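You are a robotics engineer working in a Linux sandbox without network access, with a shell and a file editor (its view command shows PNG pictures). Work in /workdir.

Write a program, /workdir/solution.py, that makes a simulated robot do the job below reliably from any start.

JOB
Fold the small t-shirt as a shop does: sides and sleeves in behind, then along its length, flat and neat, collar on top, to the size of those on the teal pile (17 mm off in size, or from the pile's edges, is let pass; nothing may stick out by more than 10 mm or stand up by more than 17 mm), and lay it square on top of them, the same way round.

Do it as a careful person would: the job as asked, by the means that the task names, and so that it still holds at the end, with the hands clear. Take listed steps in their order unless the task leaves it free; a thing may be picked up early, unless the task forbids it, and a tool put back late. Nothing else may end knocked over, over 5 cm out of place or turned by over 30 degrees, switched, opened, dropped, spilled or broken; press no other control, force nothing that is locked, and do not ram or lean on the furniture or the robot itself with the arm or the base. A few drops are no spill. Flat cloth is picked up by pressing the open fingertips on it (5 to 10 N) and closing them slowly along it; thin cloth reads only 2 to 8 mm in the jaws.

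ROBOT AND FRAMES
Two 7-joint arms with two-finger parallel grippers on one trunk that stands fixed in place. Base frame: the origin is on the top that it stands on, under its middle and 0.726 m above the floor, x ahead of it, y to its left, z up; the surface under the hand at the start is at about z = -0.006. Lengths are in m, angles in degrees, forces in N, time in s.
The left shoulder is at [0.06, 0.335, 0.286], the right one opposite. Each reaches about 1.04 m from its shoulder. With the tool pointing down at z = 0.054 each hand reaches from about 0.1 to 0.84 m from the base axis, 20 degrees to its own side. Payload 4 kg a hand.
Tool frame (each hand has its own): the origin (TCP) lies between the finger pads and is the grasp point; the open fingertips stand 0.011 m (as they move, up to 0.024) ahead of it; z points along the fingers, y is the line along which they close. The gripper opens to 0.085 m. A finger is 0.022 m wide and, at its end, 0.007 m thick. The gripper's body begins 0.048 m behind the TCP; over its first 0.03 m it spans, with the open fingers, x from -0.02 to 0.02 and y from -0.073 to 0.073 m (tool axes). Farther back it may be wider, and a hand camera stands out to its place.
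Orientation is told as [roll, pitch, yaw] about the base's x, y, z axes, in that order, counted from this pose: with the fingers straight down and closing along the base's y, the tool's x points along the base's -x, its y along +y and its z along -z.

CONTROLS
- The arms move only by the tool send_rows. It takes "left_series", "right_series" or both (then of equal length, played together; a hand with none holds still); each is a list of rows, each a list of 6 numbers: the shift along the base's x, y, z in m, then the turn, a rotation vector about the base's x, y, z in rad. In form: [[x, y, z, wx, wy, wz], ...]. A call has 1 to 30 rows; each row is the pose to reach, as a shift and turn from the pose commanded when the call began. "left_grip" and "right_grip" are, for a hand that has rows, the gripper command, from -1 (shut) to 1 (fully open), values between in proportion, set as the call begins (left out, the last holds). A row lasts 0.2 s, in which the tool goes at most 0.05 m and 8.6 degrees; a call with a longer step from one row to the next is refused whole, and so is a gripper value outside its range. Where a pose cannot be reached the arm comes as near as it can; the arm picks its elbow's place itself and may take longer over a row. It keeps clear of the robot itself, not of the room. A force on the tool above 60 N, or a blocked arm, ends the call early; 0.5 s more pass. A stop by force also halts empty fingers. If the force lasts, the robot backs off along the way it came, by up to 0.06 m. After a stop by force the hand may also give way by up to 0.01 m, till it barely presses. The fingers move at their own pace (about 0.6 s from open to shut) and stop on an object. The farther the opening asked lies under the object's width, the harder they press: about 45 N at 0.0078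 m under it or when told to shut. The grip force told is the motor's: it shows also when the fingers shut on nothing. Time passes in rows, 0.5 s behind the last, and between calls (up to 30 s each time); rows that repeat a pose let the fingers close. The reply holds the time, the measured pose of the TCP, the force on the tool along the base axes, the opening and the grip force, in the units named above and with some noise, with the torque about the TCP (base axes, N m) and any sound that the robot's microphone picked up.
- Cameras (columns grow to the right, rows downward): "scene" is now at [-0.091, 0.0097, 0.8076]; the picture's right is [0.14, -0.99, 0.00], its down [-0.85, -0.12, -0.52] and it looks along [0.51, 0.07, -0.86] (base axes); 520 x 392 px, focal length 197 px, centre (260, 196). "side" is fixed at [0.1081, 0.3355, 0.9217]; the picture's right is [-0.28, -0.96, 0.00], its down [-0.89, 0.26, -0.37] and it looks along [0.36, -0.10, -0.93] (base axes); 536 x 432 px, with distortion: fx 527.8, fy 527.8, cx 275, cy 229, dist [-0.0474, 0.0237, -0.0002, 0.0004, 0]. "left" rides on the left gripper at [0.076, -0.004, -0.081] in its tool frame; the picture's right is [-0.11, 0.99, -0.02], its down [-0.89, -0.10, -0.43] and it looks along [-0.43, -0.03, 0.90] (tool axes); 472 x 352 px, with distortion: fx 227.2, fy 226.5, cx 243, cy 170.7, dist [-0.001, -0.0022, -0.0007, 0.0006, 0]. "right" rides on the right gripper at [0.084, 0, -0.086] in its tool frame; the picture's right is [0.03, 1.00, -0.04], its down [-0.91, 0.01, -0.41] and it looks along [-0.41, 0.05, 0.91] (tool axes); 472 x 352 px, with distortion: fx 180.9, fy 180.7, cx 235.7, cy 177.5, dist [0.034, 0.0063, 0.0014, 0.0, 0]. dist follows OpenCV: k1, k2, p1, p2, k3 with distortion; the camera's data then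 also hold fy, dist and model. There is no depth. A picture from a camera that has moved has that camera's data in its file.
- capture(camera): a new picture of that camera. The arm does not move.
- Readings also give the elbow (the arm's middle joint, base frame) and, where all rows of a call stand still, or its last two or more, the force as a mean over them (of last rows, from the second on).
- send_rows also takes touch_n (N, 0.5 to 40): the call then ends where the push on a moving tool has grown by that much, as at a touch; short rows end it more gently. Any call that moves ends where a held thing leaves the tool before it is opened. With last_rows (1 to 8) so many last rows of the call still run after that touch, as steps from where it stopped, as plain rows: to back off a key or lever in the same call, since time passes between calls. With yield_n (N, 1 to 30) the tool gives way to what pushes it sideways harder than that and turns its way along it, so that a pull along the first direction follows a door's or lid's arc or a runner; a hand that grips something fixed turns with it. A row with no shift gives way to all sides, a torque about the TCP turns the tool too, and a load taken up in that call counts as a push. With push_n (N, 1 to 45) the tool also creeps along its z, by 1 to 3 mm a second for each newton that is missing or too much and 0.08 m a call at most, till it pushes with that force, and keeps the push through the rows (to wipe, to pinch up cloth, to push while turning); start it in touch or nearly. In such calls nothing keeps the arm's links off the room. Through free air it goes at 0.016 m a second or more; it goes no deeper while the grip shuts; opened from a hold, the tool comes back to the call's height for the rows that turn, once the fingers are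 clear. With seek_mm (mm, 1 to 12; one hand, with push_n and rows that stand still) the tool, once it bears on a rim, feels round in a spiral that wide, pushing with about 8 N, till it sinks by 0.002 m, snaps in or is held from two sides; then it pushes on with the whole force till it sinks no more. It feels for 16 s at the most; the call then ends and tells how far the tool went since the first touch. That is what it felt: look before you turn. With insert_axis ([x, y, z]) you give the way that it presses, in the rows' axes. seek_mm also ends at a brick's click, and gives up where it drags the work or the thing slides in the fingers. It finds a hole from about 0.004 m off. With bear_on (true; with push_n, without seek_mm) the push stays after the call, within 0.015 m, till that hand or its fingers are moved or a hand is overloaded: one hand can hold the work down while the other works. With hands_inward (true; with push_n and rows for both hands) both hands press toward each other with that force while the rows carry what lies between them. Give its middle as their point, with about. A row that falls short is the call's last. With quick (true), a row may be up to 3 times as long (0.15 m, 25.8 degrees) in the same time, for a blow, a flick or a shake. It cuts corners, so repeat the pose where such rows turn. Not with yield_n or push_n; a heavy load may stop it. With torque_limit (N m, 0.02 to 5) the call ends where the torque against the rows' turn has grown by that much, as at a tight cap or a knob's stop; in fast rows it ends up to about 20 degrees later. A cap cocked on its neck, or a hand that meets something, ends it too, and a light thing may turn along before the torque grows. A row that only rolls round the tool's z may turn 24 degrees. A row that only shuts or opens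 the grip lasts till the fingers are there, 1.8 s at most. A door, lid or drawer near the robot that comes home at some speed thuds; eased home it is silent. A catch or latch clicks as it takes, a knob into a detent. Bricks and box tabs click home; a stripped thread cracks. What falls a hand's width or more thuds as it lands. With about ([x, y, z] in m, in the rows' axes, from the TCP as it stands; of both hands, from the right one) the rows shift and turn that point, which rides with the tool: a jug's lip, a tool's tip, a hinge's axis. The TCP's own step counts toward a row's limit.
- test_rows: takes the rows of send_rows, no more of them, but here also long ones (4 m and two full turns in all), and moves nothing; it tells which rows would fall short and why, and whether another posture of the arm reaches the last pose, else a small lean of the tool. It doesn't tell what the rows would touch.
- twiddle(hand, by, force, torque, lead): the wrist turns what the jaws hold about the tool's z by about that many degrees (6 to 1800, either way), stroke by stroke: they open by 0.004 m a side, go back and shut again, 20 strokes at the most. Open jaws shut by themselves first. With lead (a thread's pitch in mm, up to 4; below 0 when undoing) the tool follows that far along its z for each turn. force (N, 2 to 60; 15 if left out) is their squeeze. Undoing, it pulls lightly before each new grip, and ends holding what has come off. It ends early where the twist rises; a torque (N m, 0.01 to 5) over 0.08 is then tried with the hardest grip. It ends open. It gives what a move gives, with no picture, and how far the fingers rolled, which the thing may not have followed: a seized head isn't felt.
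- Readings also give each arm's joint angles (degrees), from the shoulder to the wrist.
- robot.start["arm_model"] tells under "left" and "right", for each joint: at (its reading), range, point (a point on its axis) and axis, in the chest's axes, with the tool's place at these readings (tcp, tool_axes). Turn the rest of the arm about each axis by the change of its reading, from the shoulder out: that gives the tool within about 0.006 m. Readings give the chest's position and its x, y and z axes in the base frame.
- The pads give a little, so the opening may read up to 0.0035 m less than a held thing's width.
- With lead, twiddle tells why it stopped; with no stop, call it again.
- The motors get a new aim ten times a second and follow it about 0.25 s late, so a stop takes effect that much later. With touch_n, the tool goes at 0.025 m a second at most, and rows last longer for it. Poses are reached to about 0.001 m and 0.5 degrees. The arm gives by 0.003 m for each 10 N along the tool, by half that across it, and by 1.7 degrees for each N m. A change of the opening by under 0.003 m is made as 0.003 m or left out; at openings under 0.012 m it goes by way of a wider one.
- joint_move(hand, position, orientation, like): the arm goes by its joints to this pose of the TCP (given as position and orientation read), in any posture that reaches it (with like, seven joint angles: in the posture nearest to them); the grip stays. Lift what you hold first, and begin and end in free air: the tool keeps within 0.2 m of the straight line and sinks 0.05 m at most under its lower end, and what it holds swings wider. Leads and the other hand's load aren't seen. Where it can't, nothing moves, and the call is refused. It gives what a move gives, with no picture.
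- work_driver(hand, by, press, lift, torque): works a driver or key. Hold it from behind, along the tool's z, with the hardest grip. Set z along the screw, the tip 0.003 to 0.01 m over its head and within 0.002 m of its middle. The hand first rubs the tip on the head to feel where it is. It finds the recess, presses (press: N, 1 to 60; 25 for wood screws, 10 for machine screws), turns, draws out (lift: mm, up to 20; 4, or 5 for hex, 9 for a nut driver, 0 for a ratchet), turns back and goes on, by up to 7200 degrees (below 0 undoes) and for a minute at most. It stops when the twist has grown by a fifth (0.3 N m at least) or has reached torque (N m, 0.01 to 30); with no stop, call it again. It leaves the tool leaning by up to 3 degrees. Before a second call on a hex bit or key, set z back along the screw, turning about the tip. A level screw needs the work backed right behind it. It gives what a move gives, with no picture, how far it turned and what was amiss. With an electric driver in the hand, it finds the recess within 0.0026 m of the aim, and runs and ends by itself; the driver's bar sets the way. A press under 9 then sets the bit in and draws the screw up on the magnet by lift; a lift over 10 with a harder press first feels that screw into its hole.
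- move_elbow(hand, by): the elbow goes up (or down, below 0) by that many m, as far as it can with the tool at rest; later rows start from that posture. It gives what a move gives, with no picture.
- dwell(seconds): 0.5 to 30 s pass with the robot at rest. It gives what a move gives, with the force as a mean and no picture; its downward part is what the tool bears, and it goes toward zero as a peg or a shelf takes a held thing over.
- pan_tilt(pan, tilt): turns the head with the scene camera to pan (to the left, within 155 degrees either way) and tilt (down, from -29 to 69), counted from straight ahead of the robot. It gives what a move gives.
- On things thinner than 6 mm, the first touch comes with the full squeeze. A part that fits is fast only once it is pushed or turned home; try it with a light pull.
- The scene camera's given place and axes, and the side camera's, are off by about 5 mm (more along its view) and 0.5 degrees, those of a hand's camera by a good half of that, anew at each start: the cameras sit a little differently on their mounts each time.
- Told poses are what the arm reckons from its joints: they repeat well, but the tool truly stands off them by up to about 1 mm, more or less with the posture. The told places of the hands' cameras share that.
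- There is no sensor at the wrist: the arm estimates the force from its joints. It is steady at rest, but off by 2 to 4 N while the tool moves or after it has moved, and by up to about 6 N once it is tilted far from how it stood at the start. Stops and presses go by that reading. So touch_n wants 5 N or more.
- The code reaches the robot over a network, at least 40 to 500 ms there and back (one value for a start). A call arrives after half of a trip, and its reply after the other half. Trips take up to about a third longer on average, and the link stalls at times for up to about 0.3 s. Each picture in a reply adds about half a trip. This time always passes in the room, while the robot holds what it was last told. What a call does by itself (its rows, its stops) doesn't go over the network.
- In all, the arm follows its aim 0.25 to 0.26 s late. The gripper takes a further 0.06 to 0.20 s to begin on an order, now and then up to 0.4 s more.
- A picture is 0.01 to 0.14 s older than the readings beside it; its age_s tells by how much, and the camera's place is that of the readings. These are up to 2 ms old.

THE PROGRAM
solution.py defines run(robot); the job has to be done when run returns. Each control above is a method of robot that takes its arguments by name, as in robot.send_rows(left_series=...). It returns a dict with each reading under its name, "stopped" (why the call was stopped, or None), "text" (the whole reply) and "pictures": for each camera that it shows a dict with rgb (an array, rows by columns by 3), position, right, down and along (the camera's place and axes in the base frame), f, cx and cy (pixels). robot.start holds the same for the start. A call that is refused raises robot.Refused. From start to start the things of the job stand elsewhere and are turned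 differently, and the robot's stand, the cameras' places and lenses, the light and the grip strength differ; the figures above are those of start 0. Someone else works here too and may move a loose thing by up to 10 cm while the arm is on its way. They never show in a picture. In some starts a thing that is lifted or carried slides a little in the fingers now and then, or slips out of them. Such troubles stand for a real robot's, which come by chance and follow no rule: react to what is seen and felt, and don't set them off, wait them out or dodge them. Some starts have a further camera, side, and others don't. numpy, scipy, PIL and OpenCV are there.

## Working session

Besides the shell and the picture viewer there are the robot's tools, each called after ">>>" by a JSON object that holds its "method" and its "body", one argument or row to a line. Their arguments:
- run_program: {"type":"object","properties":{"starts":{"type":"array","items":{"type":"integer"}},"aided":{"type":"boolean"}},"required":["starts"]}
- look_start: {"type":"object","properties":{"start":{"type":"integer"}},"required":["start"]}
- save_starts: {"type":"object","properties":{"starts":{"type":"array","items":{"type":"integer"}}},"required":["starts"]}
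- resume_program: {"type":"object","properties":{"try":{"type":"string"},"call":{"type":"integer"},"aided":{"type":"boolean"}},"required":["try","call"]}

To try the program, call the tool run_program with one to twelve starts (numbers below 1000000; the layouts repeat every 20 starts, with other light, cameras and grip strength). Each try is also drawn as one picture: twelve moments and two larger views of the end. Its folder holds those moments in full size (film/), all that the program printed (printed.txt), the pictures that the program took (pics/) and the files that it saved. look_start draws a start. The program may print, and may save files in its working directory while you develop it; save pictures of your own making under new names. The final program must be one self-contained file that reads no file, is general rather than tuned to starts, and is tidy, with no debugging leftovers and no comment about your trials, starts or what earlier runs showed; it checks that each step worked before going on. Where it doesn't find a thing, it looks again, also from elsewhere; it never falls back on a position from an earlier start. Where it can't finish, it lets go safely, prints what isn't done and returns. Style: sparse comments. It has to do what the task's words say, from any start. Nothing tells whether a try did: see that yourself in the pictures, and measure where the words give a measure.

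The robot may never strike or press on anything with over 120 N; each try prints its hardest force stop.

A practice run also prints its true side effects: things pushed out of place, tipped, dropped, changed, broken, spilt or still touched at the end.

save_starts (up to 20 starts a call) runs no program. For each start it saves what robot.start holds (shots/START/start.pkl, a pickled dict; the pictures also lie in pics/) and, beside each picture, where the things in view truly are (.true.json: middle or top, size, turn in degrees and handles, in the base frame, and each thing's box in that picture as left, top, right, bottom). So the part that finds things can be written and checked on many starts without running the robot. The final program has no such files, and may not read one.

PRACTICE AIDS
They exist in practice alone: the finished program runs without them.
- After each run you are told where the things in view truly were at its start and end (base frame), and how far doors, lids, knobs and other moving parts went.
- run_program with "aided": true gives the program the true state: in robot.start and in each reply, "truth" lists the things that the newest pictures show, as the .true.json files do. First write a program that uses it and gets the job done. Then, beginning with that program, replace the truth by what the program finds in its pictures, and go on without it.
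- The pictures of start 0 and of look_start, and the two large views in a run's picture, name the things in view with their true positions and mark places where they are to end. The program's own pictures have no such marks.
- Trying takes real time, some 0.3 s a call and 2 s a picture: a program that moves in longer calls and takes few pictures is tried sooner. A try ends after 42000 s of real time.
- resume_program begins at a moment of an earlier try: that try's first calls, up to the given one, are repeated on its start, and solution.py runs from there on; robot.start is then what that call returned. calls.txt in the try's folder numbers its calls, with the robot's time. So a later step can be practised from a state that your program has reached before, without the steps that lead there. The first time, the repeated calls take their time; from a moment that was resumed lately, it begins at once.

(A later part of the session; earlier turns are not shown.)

View /workdir/a.png

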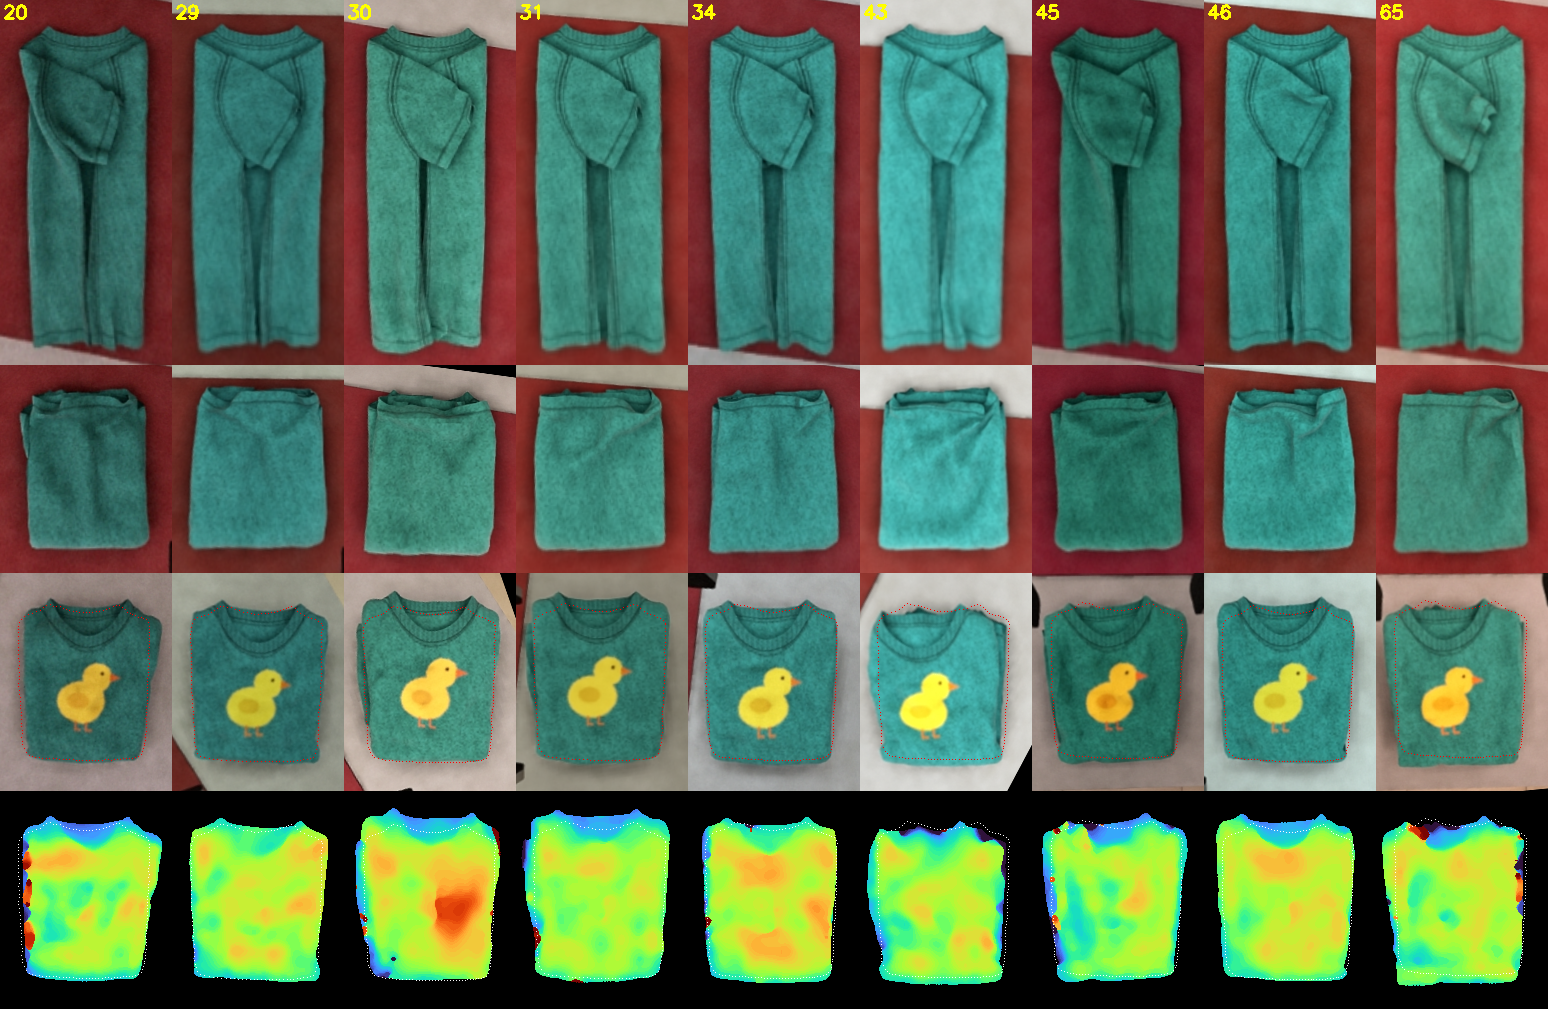

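```bash
cd /workdir && cat build.sh && wc -l src/*.py && cat src/a_geom.py && cat src/d_job.py
```

```text
cd /workdir; cat src/a_geom.py src/b_vision.py src/c_arms.py src/d_job.py > solution.py
[ "$1" = final ] || cat src/z_dev.py src/variants.py >> solution.py
python3 dev/names.py
  114 src/a_geom.py
  243 src/b_vision.py
  254 src/c_arms.py
  380 src/d_job.py
    1 src/variants.py
   46 src/z_dev.py
 1038 total
"""Folds the small t-shirt and lays it on the pile.

The shirt lies face down. Both hands fold its sides in and bring the hem up to the collar. The right
hand turns it about on the mat, both lift it by the fold and lay it face up on the pile, and the
right hand neatens it there.
"""
from collections import namedtuple
from contextlib import suppress

import cv2
import numpy as np
from scipy.optimize import least_squares, minimize
from scipy.spatial import cKDTree
from scipy.spatial.transform import Rotation as Rot

UP = np.array([0.0, 0.0, 1.0])
LEFTWARD = np.array([0.0, 1.0, 0.0])
TOOL_DOWN = np.diag([-1.0, 1.0, -1.0])
OTHER = {'left': 'right', 'right': 'left'}
SIDE = {'left': 1, 'right': -1}
OPEN = 0.085
TIP = 0.024               # TCP to the ends of the nearly shut fingers
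HAND = 0.3335             # wrist to fingertips
REACH = (0.265, 0.705)    # usable distance from shoulder to wrist
WRIST_GAP = 0.175         # least distance between the wrists
CLEAR = 0.165             # fingertips this high pass over the things beside the mat
LEANS = {'left': 17, 'right': 12}    # outward, when the hands work side by side

FLAT = 0.007              # height of the flat shirt's outline
FOLDED = 0.014            # height of the folded shirt's outline
BEND = 0.010              # held cloth bends this far beyond the fingertips
HEM_BITE = 0.026          # how far inside its edge the hem is taken
HEM_YAW = 20              # the hem's corners are taken this much askew
HEM_SHORT = 0.020         # the hem is let go this far before the collar
FOLD_BITE = 0.032         # how far inside its edge the fold is taken
LAY_TILT = 30             # of the fingers, while the shirt is laid down
OVERHANG = 0.013          # cloth this far over the pile's side is tucked in

# For each part of a side: the bite, the crease's offset and the last inward draw on either side, the
# height and tilt at which it is let go, and the way along the shirt that the hand's camera faces.
Flap = namedtuple('Flap', 'inside crease draw height tilt camera')
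FLAPS = {'hem': Flap(0.028, crease={-1: -0.015, 1: -0.009}, draw={-1: 0.016, 1: 0.004}, height=0.012, tilt=4, camera=-1),
         'sleeve': Flap(0.024, crease={-1: 0.007, 1: 0.007}, draw={-1: 0, 1: 0}, height=0.018, tilt=15, camera=1)}


class GiveUp(Exception):
    """The job cannot go on."""


class Unseen(GiveUp):
    """A picture does not show what is looked for."""


class Slipped(GiveUp):
    """Cloth has left the fingers."""


class Blocked(GiveUp):
    """A move did not get to its end."""


def unit(v):
    v = np.asarray(v, float)
    return v / np.linalg.norm(v)


def turn(axis, degrees):
    return Rot.from_rotvec(unit(axis) * np.radians(degrees)).as_matrix()


def bearing(v):
    return np.degrees(np.arctan2(v[1], v[0]))


def fractions(n):
    return np.arange(1, n + 1) / n


def tool_axes(x, tilt=0.0, toward=None):
    """Fingers down with the tool's x as given, then tilted about it to point toward a side."""
    x = unit(x)
    z = unit(x * x[2] - UP)
    if tilt:
        z = turn(x, tilt * np.sign(np.cross(x, z) @ toward)) @ z
    return np.stack([x, np.cross(z, x), z], 1)


def pointing(z, edge):
    """Fingers pointing along z and closing across an edge that runs toward the camera's side."""
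    z = unit(z)
    y = unit(np.cross(z, edge))
    return np.stack([np.cross(y, z), y, z], 1)


class Frame:
    """Level axes on a shirt: u runs toward the collar, v to the left of that."""

    def __init__(self, origin, u):
        self.origin = np.array(origin, float)
        self.u = unit([u[0], u[1], 0.0])
        self.v = np.cross(UP, self.u)

    def at(self, u, v, z=0.0):
        return self.origin + u * self.u + v * self.v + z * UP

    def of(self, points):
        return (points - self.origin) @ self.u, (points - self.origin) @ self.v

    def mirrored(self, points):
        return points - 2 * self.of(points)[1][:, None] * self.v

    def level(self, z):
        return Frame([*self.origin[:2], z], self.u)



class Job:
    def __init__(self, robot):
        self.robot = robot
        self.arms = Arms(robot)
        self.correction = np.zeros(6)
        self.mat = 0.0
        self.turned_in = set()
        self.left_to_do = ['find the shirt and the pile', 'fold the sides in', 'fold the shirt along its length',
                           'turn it about', 'lay it on the pile', 'have it lie flat and square on the pile']
        tip, axes = self.arms.pose('right')
        camera = robot.start['pictures']['right']
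        self.lens = axes.T @ (np.array(camera['position']) - tip)
        self.squint = np.degrees(np.arccos(axes[:, 2] @ camera['along']))
        self.half_view = np.degrees(np.arctan2(camera['cy'] - 12, camera['f']))

    def work(self):
        for step in (self.explore, self.fold_sides, self.fold_length, self.turn_about, self.stack, self.tidy):
            step()
            self.left_to_do.pop(0)

    # Looking

    def snap(self, camera='right'):
        picture = self.robot.capture(camera=camera)['pictures'][camera]
        return View(picture, self.correction, self.arms.bodies('right')) if camera == 'right' else View(picture)

    def look(self, tip, x, clear_of=None):
        """A picture from the right hand, with the left one drawn aside if asked."""
        goals = {'right': (tip, tool_axes(x))}
        if clear_of is not None:
            goals['left'] = np.array([0.42, max(clear_of[1] + 0.34, 0.22), 0.24]), tool_axes(turn(UP, 50)[:, 0])
        self.arms.travel(goals, {h: OPEN for h in goals})
        return self.snap()

    def look_down(self, point, height, x, clear_of=None, back=11):
        """A picture with the lens straight above the point, looking back by so many degrees."""
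        x = x + np.tan(np.radians(self.squint - back)) * UP
        return self.look(point + height * UP - tool_axes(x) @ self.lens, x, clear_of)

    def look_along(self, shirt, aside, height):
        """A picture of the shirt's whole length."""
        point = shirt.level(self.mat).at(0.37, aside)
        return self.look_down(point, height, shirt.u, clear_of=point, back=self.half_view - 18)

    def outlooks(self):
        yield [View(p) for p in self.robot.start['pictures'].values()]
        for y in (-0.3, 0.0, -0.55):
            yield [self.look(np.array([0.45, y, 0.3]), np.array([1.0, 0, 0]), clear_of=np.array([0.4, 0.15, 0])), self.snap('scene')]
        for pan in (-35, 35):
            self.robot.pan_tilt(pan=pan, tilt=55)
            yield [self.snap('scene')]

    def search(self, name, z, fits):
        for views in self.outlooks():
            found = [p for view in views for p in view.patches(z)
                     if 0.15 < p.middle[0] < 0.75 and abs(p.middle[1]) < 0.8 and fits(p)]
            if found:
                return max(found, key=lambda p: p.area * p.free.mean()).middle
        raise GiveUp('%s was not found' % name)

    def find_shirt(self, middle):
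        """The flat shirt's frame, from the middle of its hem, and its patch."""
        frame = Frame(middle - [0.23, 0, 0], [1, 0, 0])
        for attempt in range(5):
            patch = self.look_along(frame, -0.05 * (-1) ** attempt, 0.39 + 0.015 * attempt).patch_at(frame.level(self.mat).at(0.23, 0, FLAT))
            if patch is None:
                continue
            try:
                frame = flat_frame(patch).level(self.mat)
            except Unseen:
                frame = Frame(patch.middle - 0.23 * frame.u, frame.u)
                continue
            if patch.free.mean() > 0.7 and frame.of(patch.outline[~patch.free])[0].max(initial=0) < 0.24:
                return frame, patch
        raise GiveUp('the shirt could not be made out')

    def find_pile(self, middle, x, top=None):
        """The top shirt's frame, width and length."""
        for attempt in range(4):
            height = 0.28 + 0.03 * attempt
            other = self.look_down(middle - 0.09 * np.array([0, np.sign(middle[1]), 0]), height, x) if top is None else None
            view = self.look_down(middle, height, x)
            found = [p for p in view.patches(middle[2]) if 0.012 < p.area < 0.08 and p.print_place() is not None]
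            if not found:
                continue
            patch = max(found, key=lambda p: p.depth(middle))
            off, middle = np.linalg.norm(patch.middle - middle), patch.middle
            if off > 0.035 or patch.free.mean() < 0.85:
                continue
            try:
                z = top_height(view, other, middle) if top is None else top
                frame, width, length = folded_frame(Patch(view, patch.border, z - 0.005))
            except Unseen:
                continue
            return frame.level(z), width, length
        raise GiveUp('the pile could not be made out')

    def explore(self):
        middle = self.search('the shirt', FLAT, lambda p: 0.06 < p.area < 0.3 and p.print_place() is None)
        pile = self.search('the pile', 0.03, lambda p: 0.012 < p.area < 0.09 and p.print_place() is not None)
        shirt, patch = self.find_shirt(middle)
        if abs(bearing(shirt.u)) > 45:
            raise GiveUp('the shirt is turned too far for the arms')
        views = [patch.view, self.look(shirt.at(0.25, -0.13, 0.26), -shirt.v)]
        self.mat = self.arms.feel_height('right', shirt.at(0.14, -0.2), shirt.u)
        views.append(self.look(shirt.at(0.25, -0.08, 0.15), shirt.v))
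        patches = [view.patch_at(shirt.level(self.mat).at(0.23, 0, FLAT)) for view in views]
        if None in patches:
            raise Unseen('the shirt is out of view')
        self.correction = calibrate(patches, self.mat + FLAT)
        patch = Patch(patch.view, patch.border, self.mat + FLAT)
        self.shirt = flat_frame(patch).level(self.mat)
        self.flat = self.shirt.of(patch.edge)
        self.collar = self.flat[0].max()
        self.pile, self.width, self.length = self.find_pile(pile, LEFTWARD)

    def survey(self):
        """The shirt's outline now. Its frame is followed by the part of the first outline that no fold has touched."""
        v = self.flat[1]
        known = (abs(v) < 0.07) | ~np.isin(np.sign(v), list(self.turned_in))
        for attempt in range(4):
            view = self.look_along(self.shirt, 0, 0.37 + 0.015 * attempt)
            try:
                frame, gap = follow(view, self.shirt, self.flat[0][known], self.flat[1][known], FLAT)
            except Unseen:
                continue
            moved = np.linalg.norm(frame.origin - self.shirt.origin)
            if gap < 0.006 + 0.002 * attempt:
                self.shirt, self.patch = frame, view.patch_at(frame.at(0.2, 0, FLAT))
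                hem = moved < 0.03 and self.look(frame.at(0.15, 0, 0.26), frame.u).patch_at(frame.at(0.1, 0, FLAT))
                if hem:
                    return np.vstack([p.edge[end * (frame.of(p.edge)[0] - 0.2) > 0] for p, end in ((self.patch, 1), (hem, -1))])
        raise GiveUp('the shirt no longer lies as it should')

    def unmoved(self, patch):
        """Whether the right hand sees the patch's edge where it was."""
        view = self.snap()
        points = patch.edge[np.linalg.norm(patch.edge - view.place, axis=1) < 0.28]
        points = points[view.sees(points)]
        if len(points) < 60:
            return True
        edges = [p.outline for p in view.patches(patch.z)]
        return bool(edges) and np.percentile(cKDTree(np.vstack(edges)).query(points)[0], 75) < 0.021

    def find_bundle(self, middle, toward):
        """Finds the folded shirt on the mat, and makes sure that it is still folded."""
        for attempt in range(4):
            view = self.look(middle + 0.035 * self.shirt.u + (0.18 + 0.03 * attempt) * UP, self.shirt.u, clear_of=middle)
            patch = view.patch_at(middle)
            if patch is None:
                continue
            middle = patch.middle
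            with suppress(Unseen):
                frame, width, length = folded_frame(patch, toward)
                if patch.free.mean() > 0.85 and max(abs(width - self.width), abs(length - self.length)) < 0.045:
                    self.patch, self.bundle = patch, (frame.level(self.mat), width, length)
                    return
        raise GiveUp("no folded shirt of the pile's size lies on the mat")

    # Handling

    def pinch(self, pinches):
        """Takes hold with every hand given, or with none."""
        arms = self.arms
        for hand, (_, axes) in arms.leaned({h: (p.point, p.axes) for h, p in pinches.items()}).items():
            pinches[hand].axes = axes
        arms.spread_elbows()
        try:
            arms.travel({h: p.pose(p.opening, 0.05) for h, p in pinches.items()}, {h: p.opening for h, p in pinches.items()})
            if 'right' in pinches and not self.unmoved(self.patch):
                return False
            arms.trace([{h: p.pose(p.opening, z) for h, p in pinches.items()} for z in (0.03, 0.015, 0.007, 0.003, 0, -0.0015)])
        except Blocked:
            arms.rise(pinches, 0.05)
            return False
        openings = {h: np.linspace(p.opening, 0.004, 4) for h, p in pinches.items()}
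        for k in range(3):
            arms.send({h: [np.r_[p.pose(openings[h][k + 1], 0)[0] - p.pose(openings[h][k], 0)[0], 0, 0, 0]] for h, p in pinches.items()},
                      {h: max(openings[h][k + 1], 0.0125) if k < 2 else 0 for h in pinches})
        if arms.now['stopped']:
            arms.grip({h: 0 for h in pinches})
        if all(arms.holds(h) for h in pinches):
            return True
        arms.let_go({h: p.outward for h, p in pinches.items()}, 0.02, 0.03)
        return False

    def overhang(self, side):
        """Where to take the hem's corner and the sleeve's tip on this side, as far as they still lie out."""
        u, v = self.shirt.of(self.outline)
        v = side * v
        low = (u > 0.01) & (u < 0.12) & (v > 0.04)
        tip = np.argmax(v + 0.3 * u - (u < 0.45 * self.collar))
        spots = {'hem': (0.02, np.polyval(straight(u[low], v[low]), 0.02) + 0.002), 'sleeve': (u[tip] + 0.003, v[tip] - 0.007)}
        return {part: spot for part, spot in spots.items() if spot[1] > self.width / 2 + 0.028}

    def fold_sides(self):
        arms, misses = self.arms, 0
        for _ in range(10):
            self.outline = self.survey()
            with suppress(Unseen):
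                sides = [side for side in (-1, 1) if self.overhang(side)]
                if not sides:
                    return
                misses = 0 if self.turn_in(sides[0], 0.003 * min(misses, 2)) else misses + 1
            if misses:
                arms.trace([{h: arms.aloft(h, *arms.pose(h)) for h in SIDE}])
        raise GiveUp('a side would not stay folded in')

    def turn_in(self, side, deeper):
        """Turns one side over onto the back."""
        shirt, outward = self.shirt, side * self.shirt.v
        pinches, arcs = {}, {}
        for part, (along, edge) in self.overhang(side).items():
            flap = FLAPS[part]
            hand = 'left' if (part == 'hem') == (side < 0) else 'right'
            while self.arms.room(hand, shirt.at(along + 0.085 * flap.camera, side * edge)) < 0.085:
                along += 0.005
            pinch = pinches[hand] = Pinch(shirt.at(along, side * edge), outward, flap.camera * shirt.u, flap.inside + deeper)
            radius = max(edge - pinch.inside - self.width / 2 - flap.crease[side], 0.01)
            arcs[hand] = [(shirt.at(along, side * (edge - pinch.inside - radius * (1 - np.cos(np.pi * t))),
                                    0.8 * (radius + 0.003) * np.sin(np.pi * t) + flap.height * t),
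                           tool_axes(pinch.x, (pinch.tilt + flap.tilt) * t - pinch.tilt, outward)) for t in fractions(12)]
            end, axes = arcs[hand][-1]
            arcs[hand] += [(end - outward * flap.draw[side] * t, axes) for t in (0, 0, 0.5, 1)]
        if not self.pinch(pinches):
            return False
        self.turned_in.add(side)
        over = self.arms.carry([dict(zip(arcs, poses)) for poses in zip(*arcs.values())], turn_back_before=0.45)
        self.arms.let_go({h: -outward if over else outward for h in pinches}, 0.02, 0.035)
        return over

    def fold_length(self):
        for attempt in range(4):
            if self.turn_up(0.003 * min(attempt, 2)):
                return self.find_bundle(self.shirt.at(0.74 * self.collar, 0, FOLDED), self.shirt.u)
            self.fold_sides()
        raise GiveUp('the hem could not be brought up')

    def turn_up(self, deeper):
        """Takes both corners of the hem and lays them on the shoulders."""
        arms, shirt = self.arms, self.shirt
        strip, width = squared_up(shirt, self.outline, 0.01, 0.1)
        u, v = shirt.of(self.outline)
        chest = v[abs(u - 0.85 * self.collar) < 0.02]
        middle = (np.median(chest[chest > 0]) + np.median(chest[chest < 0])) / 2

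        def across(side, t):
            return side * turn(UP, -side * HEM_YAW * (1 - 1.5 * t)) @ shirt.v - 0.08 * UP

        if not self.pinch({h: Pinch(strip.at(-0.002, side * (width / 2 - 0.022)), -turn(UP, -side * HEM_YAW) @ shirt.u, across(side, 0),
                                    HEM_BITE + deeper, tilt=10, thick=0.004) for h, side in SIDE.items()}):
            return False

        def arc(hand, t):
            start = arms.pose(hand)[0]
            end = shirt.at(self.collar - HEM_SHORT - deeper, middle + strip.of(start)[1], 0.02)
            place = start + (end - start) * (1 - np.cos(np.pi * t)) / 2 + 0.135 * np.sin(np.pi * t) ** 1.3 * UP
            return place, tool_axes(across(SIDE[hand], t), 30 * t - 10, -shirt.u)

        over = arms.carry([{h: arc(h, t) for h in SIDE} for t in fractions(20)], turn_back_before=0.75)
        arms.let_go({h: shirt.u if over else -shirt.u for h in SIDE}, 0.024, 0.03)
        return over

    def turn_about(self):
        """Tows the folded shirt round on the mat until its fold points away from the robot."""
        arms = self.arms
        hub = np.r_[0.42, np.clip(self.shirt.at(0.2, 0)[1], -0.1, 0.08), self.mat + 0.012]
        for _ in range(4):
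            bundle = self.bundle[0]
            middle, toward = self.patch.middle, bundle.u
            if self.pinch({'right': Pinch(bundle.origin, -bundle.u, -bundle.v, FOLD_BITE + 0.004, outside=0.014, thick=0.008)}):
                tip, axes = arms.pose('right')
                start = hub - 0.11 * bundle.u
                path = [(tip + (start - tip) * t, axes) for t in fractions(6)]
                path += [(hub + turn(UP, a) @ (start - hub), turn(UP, a) @ axes) for a in (-bearing(-bundle.u) % 360 + 12) * fractions(24)]
                with suppress(Slipped):
                    arms.trace([{'right': pose} for pose in path])
                tip, axes = arms.pose('right')
                toward = np.cross(UP, axes[:, 0])
                middle = tip + 0.085 * toward
                arms.let_go({'right': -toward}, 0.03, 0.03)
            self.find_bundle(middle, toward)
            if abs(bearing(-self.bundle[0].u)) < 35:
                return
        raise GiveUp('the folded shirt could not be turned')

    def stack(self):
        self.arms.spread_elbows()
        for _ in range(3):
            pile = self.pile_as_seen = self.find_pile(self.pile.at(self.length / 2, 0), -LEFTWARD, self.pile.origin[2])[0]
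            if max(np.linalg.norm(pile.at(u, 0) - self.pile.at(u, 0)) for u in (0, self.length)) > 0.01:
                self.pile = pile
            if self.carry_over():
                return
            self.find_bundle(self.patch.middle, self.bundle[0].u)
        raise GiveUp('the folded shirt could not be carried')

    def carry_over(self):
        """Lifts the shirt by the corners of its fold until it hangs, and lays it on the pile collar first."""
        arms, pile = self.arms, self.pile
        (bundle, width, _), length = self.bundle, self.collar / 2 + 0.004
        last = arms.abreast([(pile.at(0.05, 0, 0.04), pile.u, LAY_TILT)], 0.06, LEANS)[0]['left'][1]
        leans = dict(LEANS, left=np.clip(np.degrees(np.arcsin(-last[:, 2] @ pile.v)), LEANS['left'], 24))
        pinches = {h: Pinch(bundle.at(0, -side * (width / 2 - 0.025)), -bundle.u, turn(bundle.u, side * leans[h]) @ bundle.v,
                            FOLD_BITE, outside=0.014, tilt=10, thick=0.008) for h, side in SIDE.items()}
        arms.travel({'right': pinches['right'].pose(0, 0.2)})
        if not self.pinch(pinches):
            return False
        left, right = (arms.pose(h)[0] for h in SIDE)
        half, hang = np.linalg.norm(left - right) / 2, length - FOLD_BITE + 0.005
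        collar = (self.length + length) / 2 + 0.003
        over = collar + 0.005
        while np.linalg.norm(pile.at(over + 0.01, half, hang) - arms.shoulder['left']) > REACH[1] + HAND - 0.004 and over > collar - 0.06:
            over -= 0.002
        lift = [((left + right) / 2 + bundle.u * 0.5 * hang * t ** 1.5 + (hang + 0.075) * t * UP, -bundle.u, 25 * t - 10)
                for t in np.sin(np.pi / 2 * np.r_[0.03, fractions(12)])]
        start, end, swing = lift[-1][0], pile.at(over + 0.01, 0, hang + 0.045), bearing(pile.u) - bearing(-bundle.u)
        across = [(start + (end - start) * t, turn(UP, swing * t) @ -bundle.u, 15 + (LAY_TILT - 15) * t)
                  for t in (1 - np.cos(np.pi * fractions(30))) / 2]
        if not arms.carry(arms.abreast(lift, half, leans), arms.abreast(across, half, leans), turn_back_before=1.0):
            arms.let_go({h: -bundle.u for h in SIDE}, 0.03, 0.03)
            return False
        way = [end, pile.at(over, 0, hang - 0.003), pile.at(collar - hang + 0.004, 0, 0.019)]
        tips = [a + (b - a) * t for a, b, n in zip(way, way[1:], (5, 20)) for t in fractions(n)]
        arms.carry(arms.abreast([(tip, pile.u, LAY_TILT) for tip in tips], half, leans), turn_back_before=0.0)
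        arms.let_go({h: -pile.u for h in SIDE}, 0.032, 0.022)
        return True

    def tidy(self):
        """Tucks in what hangs over the pile's sides, pats the shirt flat and measures it against the pile."""
        self.arms.travel({'left': (np.array([0.42, 0.22, 0.24]), tool_axes(turn(UP, -60)[:, 0]))})
        for round_ in range(3):
            u, v = self.inspect()
            out = abs(v) > self.width / 2 + OVERHANG
            if round_ == 2 or round_ and out.sum() < 10:
                break
            self.arms.spread_elbows()
            for side in (1, -1):
                if (out & (side * v > 0)).sum() >= 5:
                    self.tuck(side, u[out & (side * v > 0)], (side * v).max())
            self.pat()
        off = max(-u.min(), u.max() - self.length, abs(v).max() - self.width / 2)
        if off > 0.02:
            raise GiveUp('it hangs about %.0f mm over an edge' % (1000 * off))

    def inspect(self):
        """The outline of the pile with the shirt on it, in the pile's frame."""
        middle = self.pile.at(self.length / 2, 0, 0.02)
        for height in (0.29, 0.33):
            patch = self.look_down(middle, height, -LEFTWARD).patch_at(middle)
            if patch is not None and patch.print_place() is not None:
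                return self.pile_as_seen.of(patch.edge)
        raise GiveUp('the shirt does not show face up on the pile')

    def tuck(self, side, stretch, outmost):
        """Pushes a stretch of one side back to the pile's edge with the fingers' narrow faces."""
        pile, axes = self.pile, tool_axes(-self.pile.v)
        outside, inside = side * (outmost + 0.025), side * (self.width / 2 + 0.011 - min(0.5 * (outmost - self.width / 2), 0.014))
        n = int(np.ptp(stretch) / 0.05) + 1
        strokes = (outside, 0.06), (outside, 0.02), *np.linspace((outside, -0.008), (inside, 0.008), 6)
        places = [pile.at(u, v, z) for u in stretch.min() + np.ptp(stretch) * (fractions(n) - 0.5 / n) for v, z in strokes + strokes[2::-1]]
        self.arms.travel({'right': (places[0], axes)}, {'right': 0.018})
        self.arms.trace([{'right': (place, axes)} for place in places])

    def pat(self):
        pile, axes = self.pile, tool_axes(-self.pile.v)
        spots = [(u * self.length, v * self.width) for v in (0.11, -0.11, -0.33, 0.33) for u in (0.24, 0.73)]
        self.arms.travel({'right': (pile.at(*spots[0], 0.08), axes)}, {'right': 0.05})
        self.arms.trace([{'right': (pile.at(*spot, z), axes)} for spot in spots for z in (0.06, 0.035, 0.02, 0.009, 0.009, 0.03, 0.06)])


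def run(robot):
    job = Job(robot)
    try:
        job.work()
    except Exception as trouble:
        print('Not done: %s (%s).' % ('; '.join(job.left_to_do), trouble))
        job.arms.withdraw(job.mat + 0.06)
```

```bash
cd /workdir && cat src/c_arms.py
```

```text
class Arms:
    """Moves the fingertips. A pose is a pair: their place and the tool's axes."""

    def __init__(self, robot):
        self.robot = robot
        self.now = robot.start
        self.shut = set()
        chest = np.array(self.now['chest position'], float)
        self.shoulder = {h: chest + self.now['arm_model'][h]['point'][1] for h in SIDE}

    def pose(self, hand):
        axes = Rot.from_euler('xyz', self.now[hand + '_orientation'], degrees=True).as_matrix() @ TOOL_DOWN
        return np.array(self.now[hand + '_position'], float) + TIP * axes[:, 2], axes

    def holds(self, hand):
        return hand in self.shut and self.now[hand + '_grip_width'] > 0.0007

    def bodies(self, hand):
        """The corners of the gripper's palm and fingers."""
        (tip, axes), half = self.pose(hand), self.now[hand + '_grip_width'] / 2
        end = -0.013 * (2 * half / OPEN) ** 2
        finger = [(0.009, half, end), (0.009, half + 0.008, end), (0.02, 0.078, end - 0.06), (0.02, 0.078, -0.09), (0.017, 0.7 * half, -0.08)]
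        palm = [(0.02, 0.07, -0.08), (0.03, 0.07, -0.1), (0.02, -0.07, -0.08), (0.03, -0.07, -0.1)]
        return [tip + np.vstack([np.multiply(part, [x, y, 1]) for x in (-1, 1)]) @ axes.T for part, y in ((finger, 1), (finger, -1), (palm, 1))]

    def room(self, hand, points):
        """The distance from the other arm's column."""
        return np.linalg.norm((points - self.shoulder[OTHER[hand]])[..., :2], axis=-1)

    def reachable(self, hand, wrist):
        """The nearest place that the wrist can take."""
        out = wrist - self.shoulder[hand]
        wrist = self.shoulder[hand] + unit(out) * np.clip(np.linalg.norm(out), *REACH)
        out = (wrist - self.shoulder[OTHER[hand]]) * [1, 1, 0]
        return wrist + unit(out) * max(0.21 - np.linalg.norm(out), 0)

    def leaned(self, poses):
        """The poses with the tools leaning as far as the arms need to get there and past each other."""
        poses = dict(poses)
        for _ in range(16):
            settled = True
            for hand, (tip, axes) in poses.items():
                wrist = wished = tip - HAND * axes[:, 2]
                if OTHER[hand] in poses:
                    other_tip, other_axes = poses[OTHER[hand]]
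                    gap = wrist - other_tip + HAND * other_axes[:, 2]
                    wrist = wrist + unit(gap) * max(WRIST_GAP - np.linalg.norm(gap), 0) / 2
                wrist = self.reachable(hand, wrist)
                if np.linalg.norm(wrist - wished) > 1e-4:
                    settled = False
                    poses[hand] = tip, Rot.from_rotvec(np.cross(axes[:, 2], unit(tip - wrist))).as_matrix() @ axes
            if settled:
                break
        return poses

    def abreast(self, course, half, leans):
        """Stations for two hands on one edge, from their middle, the way they face and the fingers' wished tilt that way."""
        lean, tilt = np.meshgrid(np.radians(np.arange(10, 75, 0.5)), np.radians(np.arange(-30, 80, 0.5)))
        parts = np.stack([np.sin(lean), np.cos(lean) * np.sin(tilt), np.cos(lean) * np.cos(tilt)], -1)
        stations = []
        for middle, facing, wish in course:
            edge, wish = np.cross(facing, UP), np.radians(wish)
            stations.append({})
            for hand, side in SIDE.items():
                fingers = parts @ np.array([side * edge, facing, -UP])
                tips = middle - side * half * edge - BEND * (parts[..., 1:] @ np.array([facing, -UP]) + UP)
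                wrists = tips - HAND * fingers
                span, radius = (np.linalg.norm((wrists - self.shoulder[hand])[..., :n], axis=-1) for n in (3, 2))
                room = np.linalg.norm(np.maximum((wrists - self.shoulder[OTHER[hand]]) * [1, side, 0], 0), axis=-1)
                cameras = tips - 0.124 * fingers + 0.085 * (edge - side * parts[..., :1] * fingers) / np.cos(lean)[..., None]
                lack = np.maximum.reduce([span - REACH[1], REACH[0] + 0.01 - radius, 0.215 - room, 0.14 - self.room(hand, cameras), 0 * span])
                best = np.unravel_index((1000 * lack + 3 * (lean - np.radians(leans[hand])) ** 2 + (tilt - wish) ** 2).argmin(), lean.shape)
                stations[-1][hand] = tips[best], pointing(fingers[best], edge)
                wish = min(wish, (wish + tilt[best]) / 2)
        return stations

    def send(self, rows, grips=None, **options):
        for hand, series in rows.items():
            options[hand + '_series'] = [[float(x) for x in row] for row in series]
        for hand, width in (grips or {}).items():
            options[hand + '_grip'] = float(np.clip(2 * width / OPEN - 1, -1, 1))
            (self.shut.discard if width else self.shut.add)(hand)
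        self.now = self.robot.send_rows(**options)
        return self.now['stopped']

    def grip(self, widths):
        self.send({h: [np.zeros(6)] for h in widths}, widths)

    def steps(self, stations):
        """The way from here through these stations, each a pose per hand, in steps that fit in a row."""
        steps = [{h: self.pose(h) for h in stations[0]}]
        for station in stations:
            start = steps[-1]
            legs = {h: (tip - start[h][0], Rot.from_matrix(axes @ start[h][1].T).as_rotvec()) for h, (tip, axes) in station.items()}
            n = int(max(max(np.linalg.norm(shift) / 0.046, np.linalg.norm(twist) / 0.146) for shift, twist in legs.values())) + 1
            steps += [{h: (start[h][0] + shift * t, Rot.from_rotvec(twist * t).as_matrix() @ start[h][1]) for h, (shift, twist) in legs.items()}
                      for t in fractions(n)]
        return steps[1:]

    def gaps(self, stations):
        """How far the hands are from each station."""
        here = {h: self.pose(h) for h in stations[0]}
        return np.array([max(np.linalg.norm(tip - here[h][0]) + 0.05 * np.linalg.norm(axes - here[h][1]) for h, (tip, axes) in station.items())
                         for station in stations])

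    def trace(self, stations, grips=None):
        """Takes the hands through the stations, going on where a row fell short."""
        held = [h for h in stations[0] if self.holds(h) and h not in (grips or {})]
        ahead, shortfalls = [self.leaned(station) for station in stations], 0
        while ahead:
            ahead, rows = self.steps(ahead), {}
            for hand in ahead[0]:
                start, start_axes = self.pose(hand)
                rows[hand] = [np.r_[tip - start - TIP * (axes - start_axes)[:, 2], Rot.from_matrix(axes @ start_axes.T).as_rotvec()]
                              for tip, axes in (step[hand] for step in ahead[:30])]
            stopped = self.send(rows, grips)
            if not all(self.holds(h) for h in held):
                raise Slipped('the cloth slipped out of the fingers')
            if stopped:
                raise Blocked('a move was stopped: %s' % stopped)
            gaps = self.gaps(ahead[:30])
            short = gaps[-1] > 0.008
            ahead = ahead[gaps.argmin() + 1 if short else 30:]
            shortfalls += short
            if shortfalls > 10 or gaps.min() > (0.08 if ahead else 0.02):
                raise Blocked('an arm cannot get there')

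    def heading(self, hand, tip, axes):
        """The tool's yaw, counted so that the last joint stays off its stops, and that joint's turn."""
        q = Rot.from_matrix(axes @ TOOL_DOWN.T).as_quat()
        arm = bearing(tip - HAND * axes[:, 2] - self.shoulder[hand])
        bias = 30 * SIDE[hand]
        wound = (np.degrees(2 * np.arctan2(q[2], q[3])) - arm - bias) % 360 - 180 + bias
        return arm + wound + 180, wound

    def aloft(self, hand, tip, axes):
        """The pose raised clear of things that stand about. A hand that reaches across stays low, under the other arm."""
        return np.r_[tip[:2], max(tip[2], CLEAR * SIDE[hand] * np.sign(tip[1]))], axes

    def travel(self, goals, grips=None):
        """Comes to the poses from above, turning the way that the wrist allows."""
        legs, n = {}, 1
        above = self.leaned({h: self.aloft(h, *goal) for h, goal in goals.items()})
        if any(self.flipped(h) for h in goals):
            for hand in sorted(goals):
                self.settle(hand, *above[hand])
        for hand in goals:
            ends = self.pose(hand), above[hand]
            (yaw0, wound), (yaw1, _) = (self.heading(hand, *end) for end in ends)
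            joint = -SIDE[hand] * self.now[hand + '_joint angles'][6]
            yaw0 += 360 * round((joint - wound) / 360)
            a, b = legs[hand] = [np.r_[tip, np.radians(yaw), Rot.from_matrix(axes @ (turn(UP, yaw) @ TOOL_DOWN).T).as_rotvec()]
                                 for (tip, axes), yaw in zip(ends, (yaw0, yaw1))]
            n = max(n, int(max(np.linalg.norm((b - a)[:3]) / 0.045, np.linalg.norm((b - a)[3:]) / 0.135)) + 1)

        def between(a, b, t):
            x = a + (b - a) * t
            return x[:3], Rot.from_rotvec(x[4:]).as_matrix() @ turn(UP, np.degrees(x[3])) @ TOOL_DOWN

        self.trace([{h: between(*leg, t) for h, leg in legs.items()} for t in fractions(n)] + [goals], grips)

    def settle(self, hand, tip, axes):
        """Goes to a pose by the joints, with the elbow up and a little outward."""
        side, out = SIDE[hand], tip - HAND * axes[:, 2] - self.shoulder[hand]
        span, upper, lower = np.linalg.norm(out), 0.421, 0.314
        slope, raised, elbow = np.degrees(np.arccos(np.clip([out[2] / span, (upper ** 2 + span ** 2 - lower ** 2) / (2 * upper * span),
                                                             (span ** 2 - upper ** 2 - lower ** 2) / (2 * upper * lower)], -1, 1)))
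        like = [-side * bearing(out) - 14, slope - raised, -22, elbow, 10, 180 - slope + raised - elbow, -side * self.heading(hand, tip, axes)[1]]
        try:
            self.now = self.robot.joint_move(hand=hand, position=(tip - TIP * axes[:, 2]).tolist(), like=[float(q) for q in like],
                                             orientation=Rot.from_matrix(axes @ TOOL_DOWN.T).as_euler('xyz', degrees=True).tolist())
        except self.robot.Refused:
            self.now = self.robot.move_elbow(hand=hand, by=0.1)

    def flipped(self, hand):
        joints = self.now[hand + '_joint angles']
        return joints[5] < 10 or abs(joints[4]) > 100

    def spread_elbows(self):
        """Swings back an elbow that has drifted."""
        for hand in SIDE:
            if not -50 < self.now[hand + '_joint angles'][2] < 0:
                self.settle(hand, *self.pose(hand))

    def feel_height(self, hand, point, x):
        self.travel({hand: (np.r_[point[:2], 0.022], tool_axes(x))}, {hand: 0.02})
        for _ in range(5):
            before = self.pose(hand)[0][2]
            stopped = self.send({hand: [[0, 0, -min(0.045 * t, before + 0.025), 0, 0, 0] for t in fractions(30)]}, touch_n=6.0)
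            height = self.pose(hand)[0][2]
            if stopped and before - height < 0.0007:
                self.rise([hand], 0.04)
                return height
        raise GiveUp('the mat was not felt')

    def rise(self, hands, by):
        self.trace([{h: (self.pose(h)[0] + by * UP, self.pose(h)[1]) for h in hands}])

    def let_go(self, ways, width, wipe):
        """Opens a little and strokes the pinched edge out flat, as far as there is room, before rising."""
        self.grip({h: width for h in ways})
        here = {h: self.pose(h) for h in ways}

        def stroke(*steps):
            self.trace([{h: (tip + ways[h] * wipe * t + z * UP, axes) for h, (tip, axes) in here.items()} for t, z in steps])

        try:
            stroke((0.3, 0), (0.65, 0.002), (1, 0.008), (1, 0.04), (1, 0.08))
        except Blocked:
            stroke((0, 0.04), (-2, 0.08))

    def carry(self, *legs, turn_back_before):
        """Traces lists of stations with cloth in hand. After an early slip, lays it back and returns False."""
        try:
            for leg in legs:
                self.trace(leg)
        except Slipped:
            stations = sum(legs, [])
            k = self.gaps(stations).argmin()
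            early = k < turn_back_before * len(stations)
            self.shut.clear()
            self.trace(stations[k::-1] if early else stations[k:])
            return not early
        return True

    def withdraw(self, floor):
        """Brings what the fingers hold down to a height, opens them and lifts the hands clear."""
        held = [h for h in SIDE if self.holds(h)]
        if held:
            with suppress(GiveUp, self.robot.Refused):
                self.rise(held, min(floor - min(self.pose(h)[0][2] for h in held), 0))
        self.grip({h: 0.04 for h in SIDE})
        for hand in SIDE:
            with suppress(GiveUp, self.robot.Refused):
                self.rise([hand], max(floor + 0.1 - self.pose(hand)[0][2], 0))


class Pinch:
    """A grasp across an edge: one finger holds the cloth down while the other sweeps the edge up to it."""

    def __init__(self, point, outward, x, inside, outside=0.010, tilt=12, thick=0.002):
        self.point, self.outward, self.x = point, outward, x
        self.inside, self.tilt, self.thick = inside, tilt, thick
        self.opening = inside + outside
        self.axes = tool_axes(x, tilt, -outward)

    def pose(self, opening, z):
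        slant = -self.axes[:, 2] @ self.outward
        corner = abs(self.axes[2, 1]) * (opening / 2 + 0.007) + abs(self.axes[2, 0]) * 0.011
        cloth = max(0, self.thick - max(slant, 0) * (opening + 0.007)) / 2
        across = opening / 2 * np.sqrt(1 - slant ** 2) - self.inside
        return self.point + self.outward * across + UP * (z + corner + cloth), self.axes
```

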